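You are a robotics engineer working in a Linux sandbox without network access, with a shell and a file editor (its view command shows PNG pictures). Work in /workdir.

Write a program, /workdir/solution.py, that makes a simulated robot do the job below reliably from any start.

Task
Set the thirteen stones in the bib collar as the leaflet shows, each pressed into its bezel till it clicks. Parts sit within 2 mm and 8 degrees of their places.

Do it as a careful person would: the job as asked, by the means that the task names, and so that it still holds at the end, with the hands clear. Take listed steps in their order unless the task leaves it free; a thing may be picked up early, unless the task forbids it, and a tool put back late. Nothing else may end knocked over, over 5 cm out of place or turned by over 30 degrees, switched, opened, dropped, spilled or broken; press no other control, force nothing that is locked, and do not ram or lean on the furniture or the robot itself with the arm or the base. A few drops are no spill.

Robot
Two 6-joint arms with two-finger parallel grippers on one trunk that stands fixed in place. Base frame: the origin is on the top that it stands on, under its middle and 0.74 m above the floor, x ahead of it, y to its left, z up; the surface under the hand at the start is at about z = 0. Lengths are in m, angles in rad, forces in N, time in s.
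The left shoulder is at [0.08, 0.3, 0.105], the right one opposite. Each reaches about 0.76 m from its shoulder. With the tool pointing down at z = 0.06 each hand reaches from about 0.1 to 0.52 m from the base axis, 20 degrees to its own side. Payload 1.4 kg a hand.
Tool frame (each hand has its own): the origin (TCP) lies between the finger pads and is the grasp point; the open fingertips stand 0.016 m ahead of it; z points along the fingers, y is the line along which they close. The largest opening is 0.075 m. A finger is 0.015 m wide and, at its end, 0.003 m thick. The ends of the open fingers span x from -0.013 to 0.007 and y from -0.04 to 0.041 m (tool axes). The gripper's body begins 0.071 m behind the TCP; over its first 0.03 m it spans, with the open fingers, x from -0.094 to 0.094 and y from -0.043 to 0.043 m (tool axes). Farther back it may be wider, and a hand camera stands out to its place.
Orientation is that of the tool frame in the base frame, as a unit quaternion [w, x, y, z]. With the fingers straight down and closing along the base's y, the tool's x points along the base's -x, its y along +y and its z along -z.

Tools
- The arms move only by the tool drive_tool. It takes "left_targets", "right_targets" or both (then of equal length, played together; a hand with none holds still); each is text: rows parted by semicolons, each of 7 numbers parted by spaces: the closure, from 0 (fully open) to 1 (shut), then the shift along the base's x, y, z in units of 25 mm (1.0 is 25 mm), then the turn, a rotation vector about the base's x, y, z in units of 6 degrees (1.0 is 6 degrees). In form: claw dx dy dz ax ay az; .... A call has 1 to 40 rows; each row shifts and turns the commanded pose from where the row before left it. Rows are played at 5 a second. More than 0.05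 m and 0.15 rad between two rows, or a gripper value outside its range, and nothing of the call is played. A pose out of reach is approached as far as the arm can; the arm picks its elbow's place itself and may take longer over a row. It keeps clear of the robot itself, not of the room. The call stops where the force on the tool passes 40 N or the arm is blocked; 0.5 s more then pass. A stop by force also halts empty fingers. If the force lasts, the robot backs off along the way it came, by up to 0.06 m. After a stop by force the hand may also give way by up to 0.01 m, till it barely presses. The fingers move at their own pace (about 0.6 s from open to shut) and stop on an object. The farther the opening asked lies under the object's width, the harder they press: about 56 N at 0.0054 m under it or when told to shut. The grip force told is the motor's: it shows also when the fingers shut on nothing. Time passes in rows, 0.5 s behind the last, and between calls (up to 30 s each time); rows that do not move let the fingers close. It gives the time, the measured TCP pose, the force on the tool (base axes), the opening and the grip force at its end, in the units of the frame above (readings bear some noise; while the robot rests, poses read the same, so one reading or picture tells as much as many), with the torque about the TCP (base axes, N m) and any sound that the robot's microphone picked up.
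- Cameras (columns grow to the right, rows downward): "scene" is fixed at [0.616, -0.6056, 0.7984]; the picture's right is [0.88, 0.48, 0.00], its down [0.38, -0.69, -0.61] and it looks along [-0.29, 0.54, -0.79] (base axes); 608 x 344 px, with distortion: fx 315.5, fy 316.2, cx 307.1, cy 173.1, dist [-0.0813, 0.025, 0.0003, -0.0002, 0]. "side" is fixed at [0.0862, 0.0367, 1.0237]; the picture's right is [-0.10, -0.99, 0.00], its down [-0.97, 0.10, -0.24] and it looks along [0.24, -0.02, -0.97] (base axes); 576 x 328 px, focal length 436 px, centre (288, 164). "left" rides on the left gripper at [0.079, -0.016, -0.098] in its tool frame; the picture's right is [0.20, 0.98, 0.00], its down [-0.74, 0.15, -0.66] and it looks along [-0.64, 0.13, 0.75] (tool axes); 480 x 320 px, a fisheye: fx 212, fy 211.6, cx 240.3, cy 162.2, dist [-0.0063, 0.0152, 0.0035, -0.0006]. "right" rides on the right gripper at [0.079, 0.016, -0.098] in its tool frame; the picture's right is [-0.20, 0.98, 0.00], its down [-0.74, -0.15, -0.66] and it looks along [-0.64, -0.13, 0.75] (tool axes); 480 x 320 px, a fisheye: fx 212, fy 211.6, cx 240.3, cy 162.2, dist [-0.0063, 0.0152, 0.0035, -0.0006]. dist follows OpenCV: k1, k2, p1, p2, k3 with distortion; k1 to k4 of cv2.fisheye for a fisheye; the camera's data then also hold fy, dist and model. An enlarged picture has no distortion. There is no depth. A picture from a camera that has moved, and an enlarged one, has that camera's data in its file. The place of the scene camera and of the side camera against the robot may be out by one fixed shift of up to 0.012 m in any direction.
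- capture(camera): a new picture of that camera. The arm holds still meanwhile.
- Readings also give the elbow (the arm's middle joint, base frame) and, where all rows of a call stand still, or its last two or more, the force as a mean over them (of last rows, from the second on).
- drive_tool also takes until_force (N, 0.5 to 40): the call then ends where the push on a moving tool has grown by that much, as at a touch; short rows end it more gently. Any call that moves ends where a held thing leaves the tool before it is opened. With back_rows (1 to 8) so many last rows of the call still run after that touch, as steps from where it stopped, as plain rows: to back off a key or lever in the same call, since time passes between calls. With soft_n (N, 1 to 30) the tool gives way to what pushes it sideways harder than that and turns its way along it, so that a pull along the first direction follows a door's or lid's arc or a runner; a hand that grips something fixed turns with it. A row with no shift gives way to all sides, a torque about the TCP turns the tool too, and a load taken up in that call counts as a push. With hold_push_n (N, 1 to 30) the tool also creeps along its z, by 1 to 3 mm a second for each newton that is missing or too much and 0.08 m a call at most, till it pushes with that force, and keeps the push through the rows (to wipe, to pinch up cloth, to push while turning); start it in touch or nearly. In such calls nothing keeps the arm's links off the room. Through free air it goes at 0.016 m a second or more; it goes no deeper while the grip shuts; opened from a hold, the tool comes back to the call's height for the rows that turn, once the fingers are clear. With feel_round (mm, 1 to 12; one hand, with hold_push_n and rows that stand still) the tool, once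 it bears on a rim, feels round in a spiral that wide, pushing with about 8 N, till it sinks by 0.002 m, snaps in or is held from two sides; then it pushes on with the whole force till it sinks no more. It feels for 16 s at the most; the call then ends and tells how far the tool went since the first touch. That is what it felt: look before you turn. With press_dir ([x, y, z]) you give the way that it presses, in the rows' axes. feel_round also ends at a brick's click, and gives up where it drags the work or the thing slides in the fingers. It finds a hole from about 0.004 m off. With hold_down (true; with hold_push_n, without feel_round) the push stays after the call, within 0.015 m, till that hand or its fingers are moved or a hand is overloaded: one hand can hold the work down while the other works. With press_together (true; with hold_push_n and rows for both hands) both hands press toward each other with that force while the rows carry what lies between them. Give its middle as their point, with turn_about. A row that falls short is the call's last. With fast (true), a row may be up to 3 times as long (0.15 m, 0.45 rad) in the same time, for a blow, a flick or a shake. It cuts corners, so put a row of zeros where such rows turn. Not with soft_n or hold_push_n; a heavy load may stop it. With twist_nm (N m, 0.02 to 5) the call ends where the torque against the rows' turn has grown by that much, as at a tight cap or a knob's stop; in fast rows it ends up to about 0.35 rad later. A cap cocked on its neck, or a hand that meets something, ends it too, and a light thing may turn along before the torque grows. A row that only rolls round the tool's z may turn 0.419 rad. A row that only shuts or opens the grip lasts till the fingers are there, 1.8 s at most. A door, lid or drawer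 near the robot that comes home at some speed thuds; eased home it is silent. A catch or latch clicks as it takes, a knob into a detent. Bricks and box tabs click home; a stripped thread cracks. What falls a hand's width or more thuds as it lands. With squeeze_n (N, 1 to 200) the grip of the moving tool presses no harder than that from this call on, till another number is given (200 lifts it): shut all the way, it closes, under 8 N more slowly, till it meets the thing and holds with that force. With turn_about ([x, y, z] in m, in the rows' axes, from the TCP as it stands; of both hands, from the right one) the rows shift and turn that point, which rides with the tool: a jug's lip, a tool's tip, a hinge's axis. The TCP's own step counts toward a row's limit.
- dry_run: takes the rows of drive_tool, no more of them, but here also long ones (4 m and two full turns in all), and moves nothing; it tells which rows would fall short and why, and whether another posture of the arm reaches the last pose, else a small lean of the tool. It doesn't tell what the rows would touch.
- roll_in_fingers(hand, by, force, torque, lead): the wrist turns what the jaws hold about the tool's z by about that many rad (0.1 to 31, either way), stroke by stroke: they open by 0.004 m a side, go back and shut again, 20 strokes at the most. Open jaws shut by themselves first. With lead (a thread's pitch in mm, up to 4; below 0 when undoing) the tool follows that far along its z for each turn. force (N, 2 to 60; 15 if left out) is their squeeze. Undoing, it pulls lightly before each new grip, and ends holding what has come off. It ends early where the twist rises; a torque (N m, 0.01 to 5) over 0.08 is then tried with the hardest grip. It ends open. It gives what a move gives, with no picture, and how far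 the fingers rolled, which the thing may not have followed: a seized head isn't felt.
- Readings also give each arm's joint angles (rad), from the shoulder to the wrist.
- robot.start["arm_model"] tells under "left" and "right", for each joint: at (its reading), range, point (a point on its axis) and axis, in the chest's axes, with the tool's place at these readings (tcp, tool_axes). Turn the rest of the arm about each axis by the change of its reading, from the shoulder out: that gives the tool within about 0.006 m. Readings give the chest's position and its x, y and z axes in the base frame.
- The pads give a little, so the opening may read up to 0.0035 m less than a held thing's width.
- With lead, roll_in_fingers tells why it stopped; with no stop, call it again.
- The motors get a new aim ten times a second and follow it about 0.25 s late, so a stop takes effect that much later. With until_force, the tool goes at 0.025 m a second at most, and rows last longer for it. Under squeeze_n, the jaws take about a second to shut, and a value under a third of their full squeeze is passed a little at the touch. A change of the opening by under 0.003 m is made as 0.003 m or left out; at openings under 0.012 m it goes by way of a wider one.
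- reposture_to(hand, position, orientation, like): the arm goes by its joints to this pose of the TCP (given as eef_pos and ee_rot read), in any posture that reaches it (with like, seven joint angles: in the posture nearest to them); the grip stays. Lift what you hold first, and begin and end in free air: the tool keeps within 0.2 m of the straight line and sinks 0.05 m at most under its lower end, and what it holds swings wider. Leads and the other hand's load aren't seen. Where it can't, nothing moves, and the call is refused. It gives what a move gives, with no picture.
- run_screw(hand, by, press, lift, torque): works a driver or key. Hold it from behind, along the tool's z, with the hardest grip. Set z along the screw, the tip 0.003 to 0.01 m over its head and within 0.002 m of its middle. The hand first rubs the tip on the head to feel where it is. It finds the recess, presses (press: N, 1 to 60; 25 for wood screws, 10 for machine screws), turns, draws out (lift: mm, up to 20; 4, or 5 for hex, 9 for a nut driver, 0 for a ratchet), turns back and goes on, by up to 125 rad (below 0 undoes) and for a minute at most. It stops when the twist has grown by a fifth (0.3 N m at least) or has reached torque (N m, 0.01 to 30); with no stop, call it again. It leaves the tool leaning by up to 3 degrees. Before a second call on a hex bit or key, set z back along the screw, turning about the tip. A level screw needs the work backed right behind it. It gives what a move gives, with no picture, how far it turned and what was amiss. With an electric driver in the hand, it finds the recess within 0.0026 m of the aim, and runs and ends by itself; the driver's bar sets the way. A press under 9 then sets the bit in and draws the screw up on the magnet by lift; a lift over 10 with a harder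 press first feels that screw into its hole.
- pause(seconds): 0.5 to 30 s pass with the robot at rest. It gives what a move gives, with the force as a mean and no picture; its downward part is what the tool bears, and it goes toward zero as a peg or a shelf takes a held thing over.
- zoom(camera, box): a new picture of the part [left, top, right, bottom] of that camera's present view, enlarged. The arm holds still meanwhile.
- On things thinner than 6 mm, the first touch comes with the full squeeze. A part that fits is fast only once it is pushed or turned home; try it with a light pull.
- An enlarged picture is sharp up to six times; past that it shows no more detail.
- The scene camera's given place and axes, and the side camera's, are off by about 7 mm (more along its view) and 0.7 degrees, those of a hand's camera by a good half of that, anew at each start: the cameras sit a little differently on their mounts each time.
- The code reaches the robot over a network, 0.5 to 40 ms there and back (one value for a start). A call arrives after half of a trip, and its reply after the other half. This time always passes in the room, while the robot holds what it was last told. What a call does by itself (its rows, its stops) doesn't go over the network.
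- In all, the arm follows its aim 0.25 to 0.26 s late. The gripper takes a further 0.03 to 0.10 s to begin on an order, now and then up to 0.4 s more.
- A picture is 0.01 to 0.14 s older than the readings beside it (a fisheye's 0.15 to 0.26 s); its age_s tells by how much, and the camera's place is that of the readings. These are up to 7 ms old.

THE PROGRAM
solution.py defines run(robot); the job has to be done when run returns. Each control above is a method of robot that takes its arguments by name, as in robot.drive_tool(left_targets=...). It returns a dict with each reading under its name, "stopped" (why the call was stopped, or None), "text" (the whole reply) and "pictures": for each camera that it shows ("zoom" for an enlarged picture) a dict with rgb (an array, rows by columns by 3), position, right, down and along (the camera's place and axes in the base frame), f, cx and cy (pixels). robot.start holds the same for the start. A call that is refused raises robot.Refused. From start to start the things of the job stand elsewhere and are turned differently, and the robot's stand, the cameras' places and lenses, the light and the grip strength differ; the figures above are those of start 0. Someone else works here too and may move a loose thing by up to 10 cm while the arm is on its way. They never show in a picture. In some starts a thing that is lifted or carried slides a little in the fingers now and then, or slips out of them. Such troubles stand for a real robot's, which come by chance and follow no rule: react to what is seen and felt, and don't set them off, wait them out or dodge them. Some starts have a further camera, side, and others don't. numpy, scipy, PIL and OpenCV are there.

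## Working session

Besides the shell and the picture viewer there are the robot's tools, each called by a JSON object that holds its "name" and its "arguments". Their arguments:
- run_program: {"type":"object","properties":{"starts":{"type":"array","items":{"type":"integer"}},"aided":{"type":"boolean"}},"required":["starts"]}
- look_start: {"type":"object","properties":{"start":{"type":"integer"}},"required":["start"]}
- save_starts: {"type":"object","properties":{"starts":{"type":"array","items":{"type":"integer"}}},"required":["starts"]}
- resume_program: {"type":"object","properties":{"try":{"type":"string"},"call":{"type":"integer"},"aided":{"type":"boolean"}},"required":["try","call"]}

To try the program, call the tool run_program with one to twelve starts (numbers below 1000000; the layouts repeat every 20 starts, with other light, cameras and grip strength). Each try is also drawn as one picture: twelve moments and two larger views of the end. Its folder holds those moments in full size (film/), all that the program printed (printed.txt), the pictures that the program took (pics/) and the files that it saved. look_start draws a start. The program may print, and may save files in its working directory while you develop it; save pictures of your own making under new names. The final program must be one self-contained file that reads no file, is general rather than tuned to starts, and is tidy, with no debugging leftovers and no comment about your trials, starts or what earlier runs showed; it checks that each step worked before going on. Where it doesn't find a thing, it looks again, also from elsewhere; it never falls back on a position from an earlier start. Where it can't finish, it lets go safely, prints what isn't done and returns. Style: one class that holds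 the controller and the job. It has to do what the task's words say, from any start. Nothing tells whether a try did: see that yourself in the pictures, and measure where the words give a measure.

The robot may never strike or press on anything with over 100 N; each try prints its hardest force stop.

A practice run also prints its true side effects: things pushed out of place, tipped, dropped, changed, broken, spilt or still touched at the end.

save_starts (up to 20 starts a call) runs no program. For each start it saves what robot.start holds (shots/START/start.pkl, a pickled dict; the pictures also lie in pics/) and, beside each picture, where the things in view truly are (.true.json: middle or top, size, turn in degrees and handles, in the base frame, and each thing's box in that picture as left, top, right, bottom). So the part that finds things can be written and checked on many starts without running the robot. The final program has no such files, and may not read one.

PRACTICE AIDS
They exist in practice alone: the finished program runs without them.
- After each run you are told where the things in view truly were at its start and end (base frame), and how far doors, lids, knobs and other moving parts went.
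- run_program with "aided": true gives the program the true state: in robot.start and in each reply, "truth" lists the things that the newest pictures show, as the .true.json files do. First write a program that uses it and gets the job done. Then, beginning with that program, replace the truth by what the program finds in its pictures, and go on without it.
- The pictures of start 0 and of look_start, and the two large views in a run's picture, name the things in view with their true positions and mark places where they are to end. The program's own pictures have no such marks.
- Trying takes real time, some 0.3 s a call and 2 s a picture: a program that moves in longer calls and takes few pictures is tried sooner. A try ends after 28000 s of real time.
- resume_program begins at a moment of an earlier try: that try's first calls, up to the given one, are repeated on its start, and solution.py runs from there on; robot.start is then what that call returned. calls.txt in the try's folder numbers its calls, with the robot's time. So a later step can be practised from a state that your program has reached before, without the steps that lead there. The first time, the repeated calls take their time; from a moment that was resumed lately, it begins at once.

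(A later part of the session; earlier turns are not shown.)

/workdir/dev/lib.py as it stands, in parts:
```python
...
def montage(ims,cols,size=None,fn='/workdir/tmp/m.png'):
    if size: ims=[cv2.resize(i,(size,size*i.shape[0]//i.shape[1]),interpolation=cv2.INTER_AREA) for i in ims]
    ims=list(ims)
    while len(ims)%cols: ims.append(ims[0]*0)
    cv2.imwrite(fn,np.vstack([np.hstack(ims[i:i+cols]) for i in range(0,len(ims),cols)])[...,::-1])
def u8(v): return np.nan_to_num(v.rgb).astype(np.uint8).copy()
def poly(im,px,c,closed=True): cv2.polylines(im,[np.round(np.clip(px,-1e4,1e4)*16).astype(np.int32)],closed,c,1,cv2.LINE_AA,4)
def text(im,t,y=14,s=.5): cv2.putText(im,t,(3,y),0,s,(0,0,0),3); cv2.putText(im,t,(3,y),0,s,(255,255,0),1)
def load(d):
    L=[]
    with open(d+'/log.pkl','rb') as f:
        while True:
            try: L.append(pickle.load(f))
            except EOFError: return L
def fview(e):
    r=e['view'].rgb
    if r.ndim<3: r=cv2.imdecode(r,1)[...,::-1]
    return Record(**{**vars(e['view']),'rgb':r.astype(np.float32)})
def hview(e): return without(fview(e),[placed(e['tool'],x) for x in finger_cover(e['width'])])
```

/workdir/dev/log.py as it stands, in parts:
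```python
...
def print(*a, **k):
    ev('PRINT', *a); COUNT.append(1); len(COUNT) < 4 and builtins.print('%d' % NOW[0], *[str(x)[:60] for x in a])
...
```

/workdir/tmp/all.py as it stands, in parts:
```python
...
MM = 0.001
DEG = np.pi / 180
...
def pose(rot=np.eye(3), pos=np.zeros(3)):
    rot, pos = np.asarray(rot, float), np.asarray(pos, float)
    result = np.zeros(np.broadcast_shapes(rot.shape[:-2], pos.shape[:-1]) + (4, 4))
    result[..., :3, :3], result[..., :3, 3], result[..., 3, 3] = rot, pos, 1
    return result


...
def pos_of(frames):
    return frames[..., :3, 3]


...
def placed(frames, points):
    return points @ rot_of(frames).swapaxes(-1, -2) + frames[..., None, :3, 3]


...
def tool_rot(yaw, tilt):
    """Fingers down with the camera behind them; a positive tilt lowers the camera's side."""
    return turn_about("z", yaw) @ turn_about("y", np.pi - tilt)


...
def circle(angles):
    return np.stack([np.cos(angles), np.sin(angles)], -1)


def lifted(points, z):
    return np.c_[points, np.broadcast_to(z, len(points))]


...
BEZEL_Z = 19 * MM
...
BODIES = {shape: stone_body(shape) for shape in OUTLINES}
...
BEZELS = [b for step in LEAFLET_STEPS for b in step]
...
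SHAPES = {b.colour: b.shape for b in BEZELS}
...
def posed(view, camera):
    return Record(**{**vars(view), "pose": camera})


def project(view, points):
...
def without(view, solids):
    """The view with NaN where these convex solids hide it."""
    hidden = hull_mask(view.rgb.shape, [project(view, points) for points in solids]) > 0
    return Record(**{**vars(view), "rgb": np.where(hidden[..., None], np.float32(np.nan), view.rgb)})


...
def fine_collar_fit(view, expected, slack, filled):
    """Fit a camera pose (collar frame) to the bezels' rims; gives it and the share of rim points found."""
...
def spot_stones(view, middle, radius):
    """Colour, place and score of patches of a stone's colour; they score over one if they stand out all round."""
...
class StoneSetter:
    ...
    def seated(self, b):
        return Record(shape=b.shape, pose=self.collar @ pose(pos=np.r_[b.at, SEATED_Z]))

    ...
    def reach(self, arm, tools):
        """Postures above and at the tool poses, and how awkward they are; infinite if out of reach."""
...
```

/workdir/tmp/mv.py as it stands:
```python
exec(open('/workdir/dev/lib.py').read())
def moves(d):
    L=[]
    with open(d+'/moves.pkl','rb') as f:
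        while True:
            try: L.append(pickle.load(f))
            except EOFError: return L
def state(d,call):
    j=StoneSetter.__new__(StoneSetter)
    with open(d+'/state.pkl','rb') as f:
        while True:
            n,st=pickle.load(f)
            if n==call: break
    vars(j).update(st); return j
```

```bash
cd /workdir; cat > tmp/a1.py <<'E'
exec(open('/workdir/tmp/mv.py').read())
for s in (1,2,3,4,6,13):
    d='runs/023_start%d'%s
    with open(d+'/state.pkl','rb') as f:
        S=[]
        while True:
            try: S.append(pickle.load(f))
            except EOFError: break
    for n,st in (S[0],S[-1]):
        print(s,n,[(np.degrees(a.stops[3]).round(1),np.degrees(a.errors[:6]).round(1)) for a in st['arms']])
print(np.degrees(st['arms'][0].limits))
j=state('runs/023_start3',117)
b=BEZELS[3]
for arm in j.arms:
    tools=pose(tool_rot(np.arange(-180,180,30)*DEG,0.),pos_of(j.seated(b).pose)+[0,0,.012])
    q,c=j.reach(arm,tools); print(arm.side,c); print(np.degrees(q[6]))
print(j.collar)
E
python3 tmp/a1.py
```

```text
1 113 [(np.float64(inf), array([ 0. , -0. ,  0.5,  0.4,  0.5,  0.9])), (np.float64(inf), array([ 0. , -0.3,  1.2, -2. ,  1.7, -1.6]))]
1 704 [(np.float64(inf), array([ 0. , -0. ,  0.5,  0.4,  0.5,  0.9])), (np.float64(inf), array([ 0. , -0.3,  1.2, -2. ,  1.7, -1.6]))]
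2 113 [(np.float64(inf), array([-0. ,  0.1,  0.7,  0.2,  1. , -2.1])), (np.float64(inf), array([-0. ,  0.4,  0.2,  0.1, -1.2,  3. ]))]
2 600 [(np.float64(inf), array([-0. ,  0.1,  0.7,  0.2,  1. , -2.1])), (np.float64(inf), array([-0. ,  0.4,  0.2,  0.1, -1.2,  3. ]))]
3 117 [(np.float64(80.1), array([0. , 0.2, 0.4, 0.6, 1. , 1.5])), (np.float64(inf), array([-0. ,  0.3,  0.8,  1.1,  0.4, -1.5]))]
3 867 [(np.float64(80.1), array([0. , 0.2, 0.4, 0.6, 1. , 1.5])), (np.float64(inf), array([-0. ,  0.3,  0.8,  1.1,  0.4, -1.5]))]
4 111 [(np.float64(inf), array([ 0. , -0.1,  0.3,  2.3,  0.5,  0.8])), (np.float64(inf), array([ 0. , -0.1,  0.9,  2.8, -0.2, -2.4]))]
4 757 [(np.float64(inf), array([ 0. , -0.1,  0.3,  2.3,  0.5,  0.8])), (np.float64(76.8), array([ 0. , -0.1,  0.9,  2.8, -0.2, -2.4]))]
6 117 [(np.float64(inf), array([ 0. ,  0.1,  0.9,  2.1,  1.6, -0.5])), (np.float64(inf), array([-0. ,  0.3,  1.3,  1.3, -2. ,  0.1]))]
6 522 [(np.float64(inf), array([ 0. ,  0.1,  0.9,  2.1,  1.6, -0.5])), (np.float64(inf), array([-0. ,  0.3,  1.3,  1.3, -2. ,  0.1]))]
13 112 [(np.float64(79.3), array([ 0. , -0.4,  0.9, -2.2,  1.4,  0.6])), (np.float64(inf), array([-0. ,  0.6,  1.3, -2.4, -0.3,  0.3]))]
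13 602 [(np.float64(79.3), array([ 0. , -0.4,  0.9, -2.2,  1.4,  0.6])), (np.float64(inf), array([-0. ,  0.6,  1.3, -2.4, -0.3,  0.3]))]
[[-148.  173.]
 [ -88.  118.]
 [   2.  175.]
 [ -88.   88.]
 [   2.  178.]
 [-118.  118.]]
left [  inf 0.387   inf   inf   inf   inf   inf   inf 0.367   inf   inf   inf]
[[42.028 55.81  37.246 80.078 87.787 41.295]
 [42.132 59.374 36.098 80.078 87.932 41.142]]
right [  inf   inf   inf   inf 0.158 0.074 0.025 0.064 0.048 0.04  0.103 0.247]
[[34.161 42.347 62.107 74.051 88.871 35.511]
 [34.198 42.778 66.838 68.89  88.87  35.549]]
[[ 1.     0.     0.     0.428]
 [ 0.     1.     0.    -0.129]
 [ 0.     0.     1.     0.   ]
 [ 0.     0.     0.     1.   ]]
```

```bash
cd /workdir; cat > tmp/a1.py <<'E'
exec(open('/workdir/tmp/mv.py').read())
j=state('runs/023_start3',117)
for s in j.loose:
    if s.score>1.1: print(s.colour, round(float(s.score),2), (pos_of(inv(j.collar)@s.pose)*1e3).round())
L=load('runs/023_start3')
T=[e for e in L if 'scan' in e['by'] and e['call']<=117]
print(len(T))
ims=[]
for e in T[:12]:
    v=hview(e); im=u8(v)
    for c,p,sc in spot_stones(v,e['target'],.1):
        if sc>1.0:
            u=project(v,p); cv2.circle(im,tuple(u.astype(int)),14,(255,0,0),1); cv2.putText(im,'%s%.1f'%(c[:2],sc),tuple((u+[12,0]).astype(int)),0,.8,(0,0,0),2)
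    ims.append(im)
montage(ims,4,330)
E
python3 tmp/a1.py
```

```text
green 1.84 [-200.  280.   18.]
white 1.4 [-142.  283.   18.]
white 1.58 [-33. 292.  18.]
teal 1.88 [-142.  127.   18.]
yellow 1.74 [-99.  74.  25.]
yellow 1.92 [-47. 218.  18.]
yellow 1.55 [-44.  81.  25.]
white 1.25 [-21.  83.  25.]
teal 1.91 [ 16. 187.  18.]
white 1.25 [-21. -74.  25.]
blue 1.76 [-222.  -42.    6.]
red 1.94 [ -73. -258.   18.]
teal 1.94 [ -67. -149.   18.]
red 1.93 [ -24. -209.   18.]
teal 1.84 [ -14. -136.   18.]
purple 1.85 [-116. -334.   18.]
blue 1.95 [  -5. -293.   18.]
14
```

View /workdir/tmp/m.png

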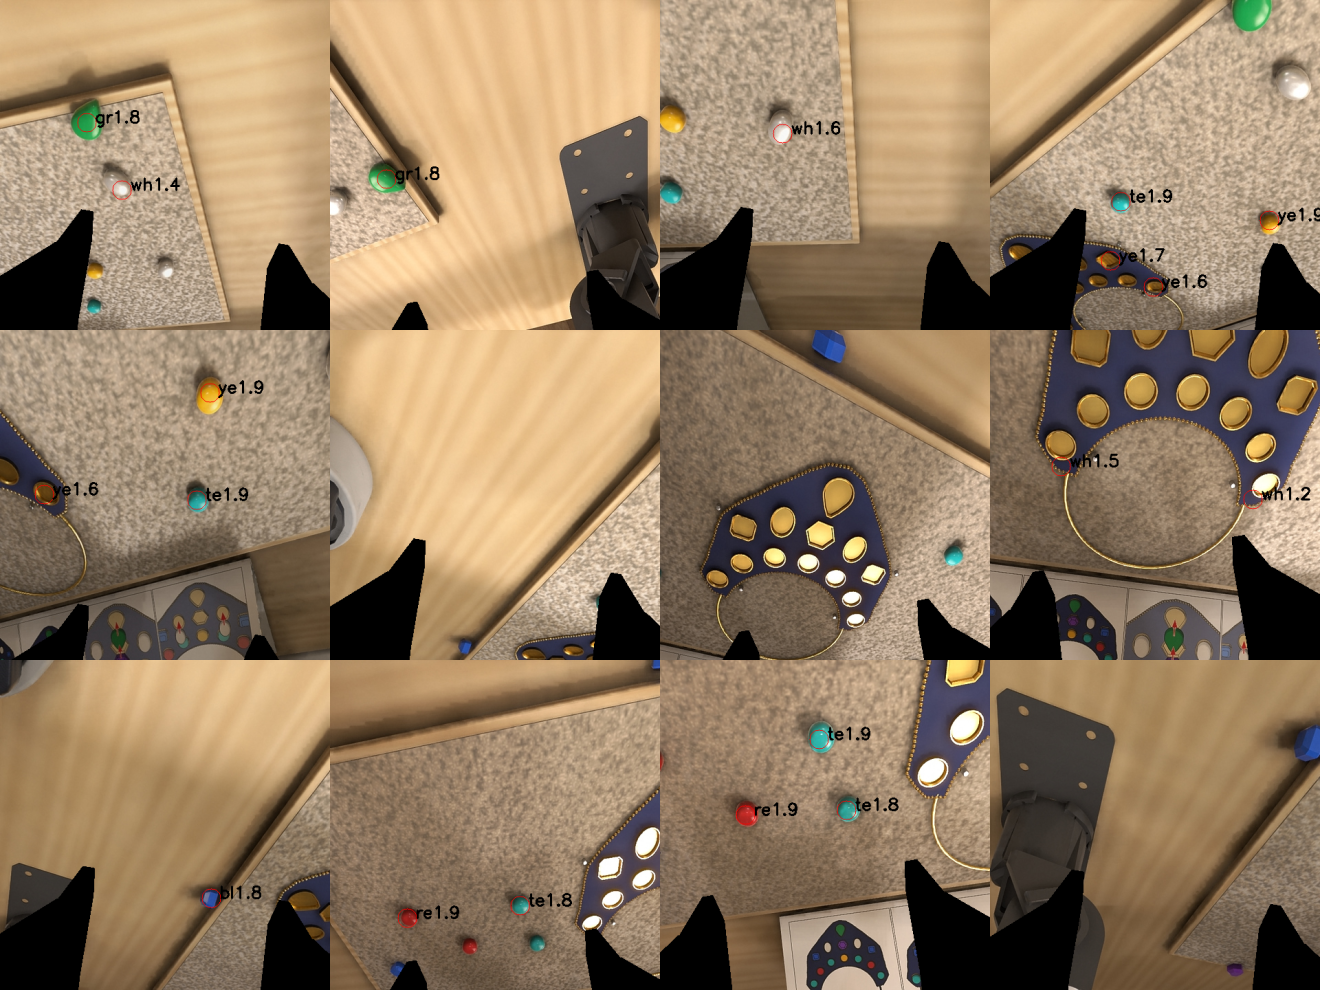

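```bash
cd /workdir; sed -n '309,342p' runs/023_start4/calls.txt | cut -c1-150; cat > tmp/a1.py <<'E'
exec(open('/workdir/tmp/mv.py').read())
for m in moves('runs/023_start4'):
    if 309<=m['call']<=349: print(m['call'],m['h'],m['by'],np.degrees(m['q0']).round(),np.degrees(m['path'][-1]).round(),np.degrees(m['q']).round())
L=[e for e in load('runs/023_start4') if 309<=e['call']<=349]
ims=[]
for e in L:
    im=u8(fview(e)); text(im,str(e['call']),30,1); ims.append(im); print(e['call'],pos_of(e['tool']),e['tool'][:3,2],e['tool'][:3,0])
montage(ims,5,260)
E
python3 tmp/a1.py; ls runs/023_start4/film
```

```text
309 519.4 s drive_tool
310 519.5 s dry_run
311 523.0 s drive_tool
312 523.0 s zoom
313 523.1 s dry_run
314 525.2 s drive_tool
315 525.3 s zoom
316 525.4 s dry_run
317 527.8 s drive_tool
318 529.0 s drive_tool
319 530.5 s drive_tool
320 531.3 s reposture_to
321 531.4 s dry_run
322 532.2 s drive_tool
323 533.4 s drive_tool
324 534.4 s drive_tool
325 535.5 s drive_tool
326 537.0 s drive_tool
327 537.9 s reposture_to
328 538.0 s dry_run
329 540.8 s drive_tool
330 541.9 s drive_tool
331 543.5 s drive_tool
332 544.3 s reposture_to
333 544.4 s dry_run
334 545.0 s drive_tool
335 546.2 s drive_tool
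336 547.2 s drive_tool
337 548.3 s drive_tool
338 549.9 s drive_tool
339 551.0 s reposture_to
340 551.1 s dry_run
341 553.6 s drive_tool
342 553.7 s zoom
309 right rise [28. 35. 78. 65. 89.  1.] [28. 35. 76. 67. 89.  1.] [28. 34. 75. 68. 89.  1.]
311 right travel [28. 34. 75. 68. 89.  1.] [ 9. 67. 16. 66. 88. -0.] [10. 62. 19. 61. 88. -1.]
314 right travel [10. 62. 19. 61. 88. -0.] [ 9. 50. 25. 82. 88. -1.] [ 9. 51. 23. 77. 88. -1.]
319 right rise [ 9. 63. 31. 60. 88. -1.] [ 9. 70. 11. 72. 88. -1.] [ 9. 62. 29. 63. 88. -1.]
326 right rise [10. 65. 24. 70. 89. -1.] [10. 60. 28. 70. 89. -1.] [ 9. 62. 25. 71. 89. -1.]
331 right rise [ 9. 65. 24. 63. 88. -0.] [ 9. 61. 27. 63. 88. -0.] [ 9. 61. 28. 63. 88. -0.]
338 right rise [ 9. 65. 25. 69. 88. -0.] [ 9. 62. 24. 71. 88. -0.] [ 9. 63. 25. 72. 88. -1.]
341 right travel [ 9. 63. 27. 73. 88. -0.] [ 9. 68. 16. 66. 88. -0.] [ 9. 61. 31. 59. 88. -0.]
345 right travel [ 9. 61. 31. 59. 88. -0.] [ 17.  63.  30.  54. 120.  44.] [ 17.  60.  39.  50. 118.  45.]
348 right travel [ 17.  60.  39.  50. 118.  45.] [ -1.  59.  42.  45.  50. -44.] [ -1.  57.  47.  43.  51. -45.]
312 [ 0.656 -0.16   0.098] [ 0.553  0.123 -0.824] [-0.8   -0.198 -0.567]
315 [ 0.578 -0.177  0.161] [ 0.421  0.095 -0.902] [-0.877 -0.212 -0.431]
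342 [ 0.632 -0.167  0.05 ] [ 0.426  0.1   -0.899] [-0.876 -0.202 -0.438]
343 [ 0.632 -0.167  0.05 ] [ 0.426  0.1   -0.899] [-0.876 -0.202 -0.438]
346 [ 0.645 -0.143  0.036] [ 0.531 -0.338 -0.777] [-0.66  0.41 -0.63]
349 [ 0.656 -0.192  0.034] [ 0.387  0.615 -0.687] [-0.366 -0.581 -0.727]
00_0s.png
01_36s.png
02_86s.png
03_134s.png
04_200s.png
05_283s.png
06_443s.png
07_614s.png
08_803s.png
09_939s.png
10_1099s.png
11_1255s.png
```

View /workdir/runs/023_start4/film.png

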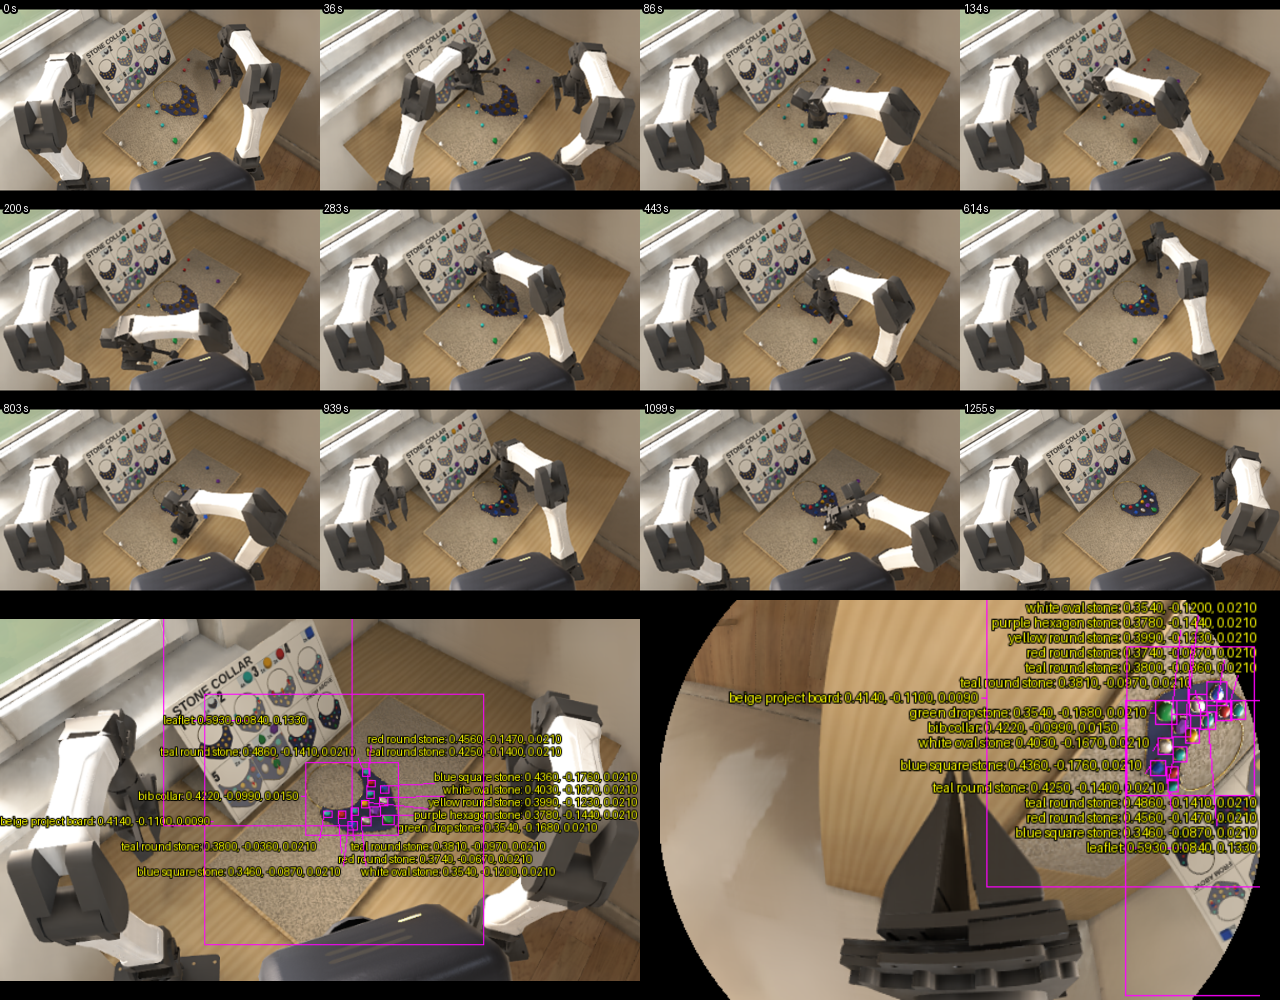

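```bash
cd /workdir; sed -n '15,24p;136,170p' runs/023_start2/events.txt | cut -c1-150; echo; sed -n '52,58p' runs/023_start6/events.txt | cut -c1-150; echo;  sed -n '3,8p;102,118p;180,200p' runs/023_start13/events.txt | cut -c1-150
```

```text
139 219    pressed at [ 0.8 -0.3 -1.5] [-1.3, 0.7, 16.5]
140 221   press True 3
140 221 ===== 2 teal
147 228    ! drive_tool None ["row 14 (row 14: the arm would meet the robot's body; short by 0.007 m and 0.0 rad)"]
147 228  inspect [221.4 202.4  18. ] tilt 0 worth [] err [-2.6  2.4  0. ] yaw 0 truetilt 0
147 228 PRINT trying again: the left arm fell short
153 235  inspect [360.3 142.6  18. ] tilt 0 worth [] err [16.3 38.6 -3. ] yaw 0 truetilt 0
153 235 PRINT trying again: the teal stone is not where it was
161 244  inspect [ 354.4 -170.7   18. ] tilt 0 worth [0.82] err [ 0.4 -1.7  0. ] yaw 0 truetilt 0
162 244  pick right seating tilt 0 w 15.5 level True cost 0.00 [24. 24. 97. 59. 90. -2.]
443 661  inspect [300.7 390.4   6. ] tilt 180 worth [0.87, 0.86] err [-0.3  0.4 -0. ] yaw -0 truetilt 180
444 661  pick left deep tilt -28 w 16.0 level True cost 0.59 [-19.  38.  90.  79.  92.  -3.]
447 669    touch 1 6.0 [-0.9  0.9  4.9 -0.1  0.  -0. ] [4.6, 0.3, 6.9]
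447 669   picked w 25.5 sup [0.89] off [0. 0. 0.]
447 669 PRINT trying again: the left fingers came down on something
459 683  inspect [300.5 390.7   6. ] tilt 180 worth [0.89, 0.88] err [-0.5  0.7 -0. ] yaw -0 truetilt 180
460 683  pick left deep tilt 50 w 16.0 level False cost 2.49 [-28. -35. 164.   1.  77.  -8.]
464 691   picked w 26.2 sup [0.52, 0.42] off [0. 0. 0.]
464 691 PRINT trying again: the white stone is not where it was
476 707  inspect [300.5 390.7   6. ] tilt 180 worth [0.88, 0.87] err [-0.5  0.7 -0. ] yaw -0 truetilt 180
477 707  pick left deep tilt -28 w 16.0 level True cost 3.09 [-19.  38.  90.  79.  92.  -4.]
480 717    touch 1 5.9 [-0.3  0.9  4.8 -0.1 -0.1 -0. ] [4.3, 0.6, 6.9]
482 719    settle 1 [-0.2 -0.1 -0.8  0.1 -0.3  0.1]
484 723   picked w 14.7 sup [0.89, 0.67] off [-0.2  0.   0.8]
486 728  put left [325.1 176.6  34. ] tool 50 stone 102
488 730    touch 1 0.2 [ 2.4  0.1 -0.4 -0.3 -0.5  0.2] [-1.9, 1.1, 5.3]
497 742  inspect [180.1 190.1  18. ] tilt 0 worth [0.79] err [0.1 0.1 0. ] yaw 0 truetilt 0
498 742  pick left seating tilt 0 w 16.0 level True cost 0.10 [ 58. -21. 143.  57.  88. -73.]
501 750    touch 1 0.2 [ 0.   0.4 -0.4  0.3 -0.2 -0. ] [-0.5, 0.9, 9.6]
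503 753    settle 1 [-0.8  0.3 -0.  -0.2 -0.3  0.1]
505 756   picked w 14.7 sup [0.87, 0.84] off [-0.3  0.   0. ]
508 763   hold [-0.3  0.2 -0.2 -0.1  0.2  0.7] [0.87] w 14.7
509 763   collar [0.91] [ 0.4  2.7 -0.3 -0.2  0.3  0.1] miss [-0.1 -1.9 25.6] err [ 0.6  1.  -0.4] yaw -3 truetilt 0
511 766   collar [0.81] [-1.  -0.2 -0.2 -0.2  0.2  0.5] miss [ 0.8  0.1 -0.2] err [ 0.9  1.  -0.2] yaw -3 truetilt 0
515 772 heard drive_tool snap [-1.9, 1.2, 16.2] [0.4, -0.2, 0.5]
515 772    pressed at [ 0.7  0.9 -1.5] [-1.9, 1.2, 16.2]
516 774   press True 3
516 774 ===== 9 white
519 776  inspect [339.  170.1  23.4] tilt 0 worth [] err [ -9.  -12.9   3.4] yaw 30 truetilt 90
519 776 PRINT trying again: the white stone is not where it was
529 786  inspect [348.4 184.2  20.1] tilt 89 worth [0.82, 0.83] err [0.4 1.2 0.1] yaw -89 truetilt 90
530 786  pick left deep tilt -18 w 22.9 level True cost 0.96 [23. 38. 82. 78. 90. -4.]
533 796    touch 1 3.7 [-0.1 -0.3  2.8 -0.  -0.1  0.2] [2.2, -0.8, 6.2]
535 799    settle 1 [ 0.7 -0.3 -0.   0.1 -0.1 -0.2]
537 802   picked w 21.3 sup [0.84, 0.85] off [-0.7  0.  -0.2]

234 383   press True 3
234 383 ===== 6 red
238 386  inspect [ 429.1 -265.8   18. ] tilt 0 worth [] err [ 1.1 61.2  0. ] yaw 0 truetilt 0
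238 386 PRINT trying again: the red stone is not where it was
245 392  inspect [ 427.2 -350.6   18. ] tilt 0 worth [0.84] err [ -0.8 -23.6   0. ] yaw 0 truetilt 0
246 392  pick right seating tilt 0 w 15.6 level True cost 0.00 [-3. 32. 84. 61. 92. -2.]
249 399    touch 1 1.3 [ 0.5 -0.4  0.6 -0.  -0.3  0. ] [4.3, -0.2, 6.4]

112 194 ===== 3 teal
116 199  inspect [277.4 222.4   6. ] tilt 0 worth [] err [-38.6 -92.6   0. ] yaw 0 truetilt 0
116 199 PRINT trying again: the teal stone is not where it was
123 206  inspect [430.2  98.   18. ] tilt 0 worth [0.87] err [-0.8 -6.   0. ] yaw 0 truetilt 0
124 206  pick left seating tilt 0 w 15.5 level True cost 0.11 [ 32.  39.  73.  69.  88. -73.]
127 215    touch 1 0.9 [ 0.9 -1.2  0.3 -0.2 -0.3  0.1] [3.0, -2.2, 4.1]
355 546   press True 3
355 546 ===== 8 blue
361 550    ! dry_run None ["the arm would meet the robot's body; short by"]
367 558  inspect [ 190.6 -185.6    6. ] tilt 180 worth [0.97, 0.94] err [-2.4 -8.6  0. ] yaw -1 truetilt 180
368 558    ! dry_run None ["the arm would meet the robot's body; short by"]
369 558  pick right deep tilt -28 w 16.0 level False cost 1.10 [ 15.  12. 127.  64.  71.  40.]
379 580    settle 6 [-0.3 -0.3 -4.1 -0.9 -0.   0.5]
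379 580   picked w 25.8 sup [0.94, 0.91] off [0. 0. 0.]
379 580 PRINT trying again: the right hand does not come to rest where it should
391 595  inspect [ 190.2 -185.8    6. ] tilt 180 worth [0.94, 0.96] err [-2.8 -8.8  0. ] yaw -0 truetilt 180
393 605  pick left deep tilt 50 w 16.0 level True cost 1.22 [ 84.  31.  98.  17. 127.  42.]
396 614    touch 1 1.8 [ 0.1 -1.1  1.1 -0.5 -0.3 -0.3] [-0.7, 0.1, 4.3]
398 616    settle 1 [ 0.4  0.9 -0.7 -0.1 -0.1  0.1]
400 619   picked w 14.7 sup [0.85, 0.55] off [0.5 0.  0.4]
402 626  put left [257.6  50.7  33.1] tool -28 stone 102
404 629    touch 1 3.1 [-0.4  0.   2.3 -0.4  0.2  0.5] [2.1, 0.1, 4.9]
417 646  inspect [257.1  46.3  20.2] tilt 89 worth [0.87, 0.84] err [-1.9 -7.7  0.2] yaw -27 truetilt 90
573 902  inspect [313.8  72.   18. ] tilt 0 worth [0.81] err [-1.3 -7.3  0. ] yaw -0 truetilt 0
574 902  pick right seating tilt 0 w 20.6 level True cost 0.33 [ 61.  45.  62.  74.  89. -90.]
577 912    touch 1 2.5 [-0.2  0.9  1.7 -0.1  0.1 -0. ] [0.5, 0.6, 5.2]
579 915    settle 1 [ 0.8 -0.5  0.8  0.2 -0.3 -0.1]
581 918   picked w 19.2 sup [0.74, 0.74] off [ 1.   0.  -0.8]
584 927   hold [ 0.4 -0.1  0.3  0.   0.3  0.9] [0.9] w 19.2
585 927   collar [0.72] [ 0.3  0.6 -0.4 -0.1  0.2 -0. ] miss [-0.5 -0.6 21.4] err [ 0.2 -0.7  0.4] yaw 0 truetilt 1
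587 929   collar failed [0.55, 0.55]
587 929 PRINT trying again: the bezels do not show as expected
594 937   hold [-0.  -0.  -0.1 -0.1 -0.1 -0. ] [0.9] w 19.2
595 937   collar [0.71] [-1.5 -0.3 -0.2 -0.   0.2  0.1] miss [ 2.1  0.9 22.4] err [ 0.9 -0.1  0.4] yaw 1 truetilt 1
597 940   collar [0.6] [-0.1 -0.2 -0.  -0.1  0.2  0.1] miss [ 0.2  0.1 -0.1] err [ 1.   0.1 -0.1] yaw 1 truetilt 0
601 947 heard drive_tool snap [0.7, -0.8, 0.7] [0.7, 0.1, 17.8]
601 947    pressed at [ 1.3 -0.3 -1.1] [0.7, 0.1, 17.8]
602 948   press True 3
602 948 ===== 12 purple
610 954  inspect [ 143.  -304.3    6. ] tilt 0 worth [0.9] err [-6.  -8.3  0. ] yaw -0 truetilt 0
611 954    ! dry_run None ["the arm would meet the robot's body; short by"]
613 958    ! dry_run None ['the arm would meet the other arm; short by 0.']
614 958    ! dry_run None ['the arm would meet the other arm; short by 0.']
615 958    ! dry_run None ['the arm would meet the other arm; short by 0.']
```

```bash
cd /workdir; cat > tmp/a1.py <<'E'
exec(open('/workdir/tmp/mv.py').read())
ims=[]
for d,calls in (('runs/023_start1',(441,443,452)),('runs/023_start13',(587,))):
  for e in load(d):
    if e['call'] in calls:
        v=hview(e); v=without(v,[placed(e['tool']@e['hold'],1.15*BODIES[SHAPES[e['held']]])])
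        v=posed(v,inv(e['collar'])@v.pose)
        cam,share=fine_collar_fit(v,v.pose,np.repeat((4*MM,.02),3),e['filled']); v=posed(v,cam)
        im=u8(v); text(im,'%.2f'%share,30,1)
        for b in BEZELS: poly(im,project(v,lifted(b.rim,BEZEL_Z)),(255,0,0))
        ims.append(im); print(im.shape)
montage(ims,2,600)
E
python3 tmp/a1.py; grep -h -A1 " pick .*deep\| put " runs/023_start*/events.txt | grep -v "^--" | awk '/pick/{t="pick "$7" level "$11} /put/{for(i=1;i<=NF;i++) if($i=="tool") t="put "$(i+1)} /touch/{print t, $5}' | sort | awk '{k=$1" "$2; a[k]=a[k]" "$NF} END{for(k in a) print k":"a[k]}' | sort | cut -c1-150
```

```text
(480, 480, 3)
(480, 480, 3)
(480, 480, 3)
(480, 480, 3)
pick -10: 1.9
pick -18: 1.9 2.0 2.0 3.7
pick -28: 1.7 1.9 2.9 3.3 4.2 5.9 6.0
pick 0: -1.4 0.5 0.7 0.9 1.0 1.0 1.0 1.0 1.0 1.0 1.0 1.0 1.1 1.1 1.1 1.1 1.1 1.1 1.1 1.1 1.1 1.1 1.1 1.1 1.1 1.2 1.2 1.2 1.2 1.2 1.2 1.2 1.2 1.2 1.2 1
pick 30: 2.4 2.9 3.6
pick 38: 2.8
pick 44: 2.1
pick 50: 1.8
put -28: 3.1
put 0: -0.0 -0.0 -0.1 -0.1 -0.1 -0.1 -0.2 -0.2 -0.2 -0.2 -0.2 -0.3 -0.4 -0.4 -0.5 -0.5 -0.5 -0.5 -0.5 -0.5 -0.5 -0.6 -0.7 -0.7 -0.7 -0.8 -0.9 -0.9 -0.
put 30: -0.5 -0.6 0.1
put 38: -1.5
put 50: 0.2 0.2 0.3 0.6 1.1 1.4 1.5 1.7 1.7 1.9 1.9 2.1
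```

View /workdir/tmp/m.png

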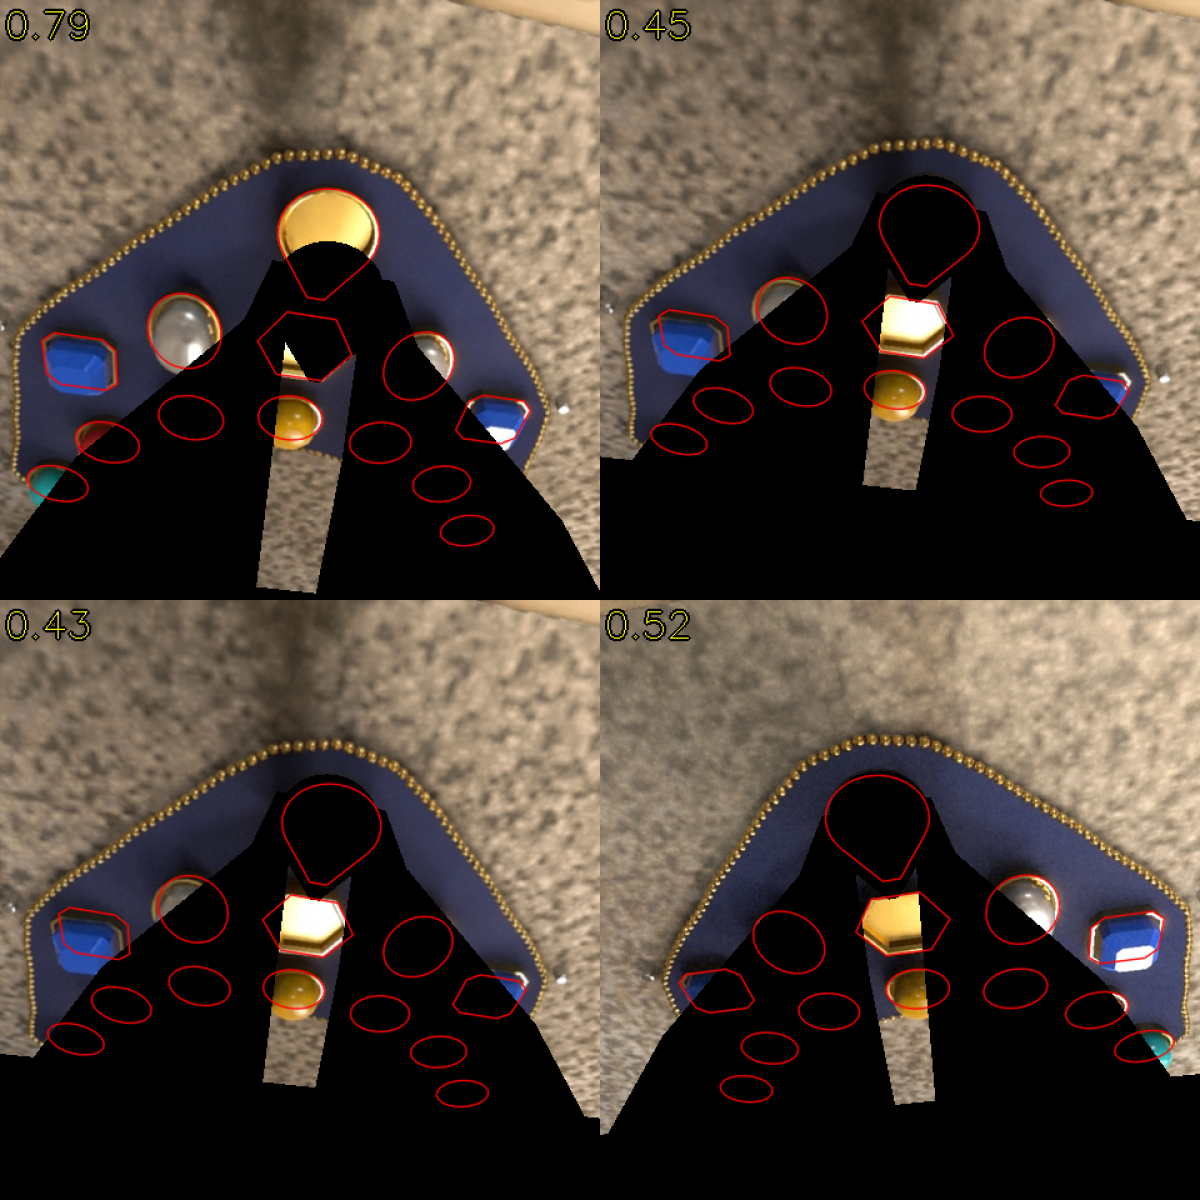

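```bash
cd /workdir
cat > tmp/a1.py <<'E'
exec(open('/workdir/tmp/mv.py').read())
for s in (1,2,3,4,6,13):
  for m in moves('runs/023_start%d'%s):
    if m['free'] and m['q'][3]>70*DEG and m['aim'][3]-m['q'][3]>1.2*DEG: print(s,m['call'],m['h'],m['by2'],np.degrees(m['aim']).round(1),np.degrees(m['q']-m['aim']).round(1))
  M=[m for m in moves('runs/023_start%d'%s) if m['free']]
  for h in ('left','right'): print(s,h,np.sort([np.degrees(m['q'][3]) for m in M if m['h']==h])[-5:].round(1))
E
python3 tmp/a1.py; cat dev/ed.py
```

```text
1 left [83.6 83.7 83.8 84.8 85. ]
1 right [84.8 85.3 85.6 85.7 85.7]
2 left [83.9 84.5 84.8 84.9 85.1]
2 right [83.8 84.  84.5 84.7 84.7]
3 24 left go_to_best [58.1 61.7 13.4 85.  90.  -0.1] [-0.2 -4.3  7.4 -4.2 -0.2  0.1]
3 left [81.7 83.3 83.5 83.8 84.8]
3 right [83.5 83.5 83.6 83.7 84.9]
4 314 right go_to_best [ 8.7 49.2 24.8 82.5 88.1 -1.4] [ 0.5  1.9 -1.9 -5.   0.1  0.3]
4 left [82.8 83.2 83.2 83.9 84.6]
4 right [83.2 83.3 83.3 84.  84.8]
6 left [83.7 84.6 85.  85.1 85.7]
6 right [83.5 83.6 83.7 83.8 85. ]
13 21 left go_to_best [58.5 58.9 18.8 82.1 89.9  0. ] [-0.3 -2.1  3.6 -2.  -0.1 -0. ]
13 left [80.  83.3 83.8 83.8 84.3]
13 right [84.8 84.8 84.9 84.9 85.2]
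def sub(f,a,b):
    f='/workdir/'+f; s=open(f).read(); assert s.count(a)==1,(f,s.count(a),a); open(f,'w').write(s.replace(a,b))
def between(f,a,b,new):
    f='/workdir/'+f; s=open(f).read(); i=s.index(a); j=s.index(b,i) if b else len(s); open(f,'w').write(s[:i]+new+s[j:])
```

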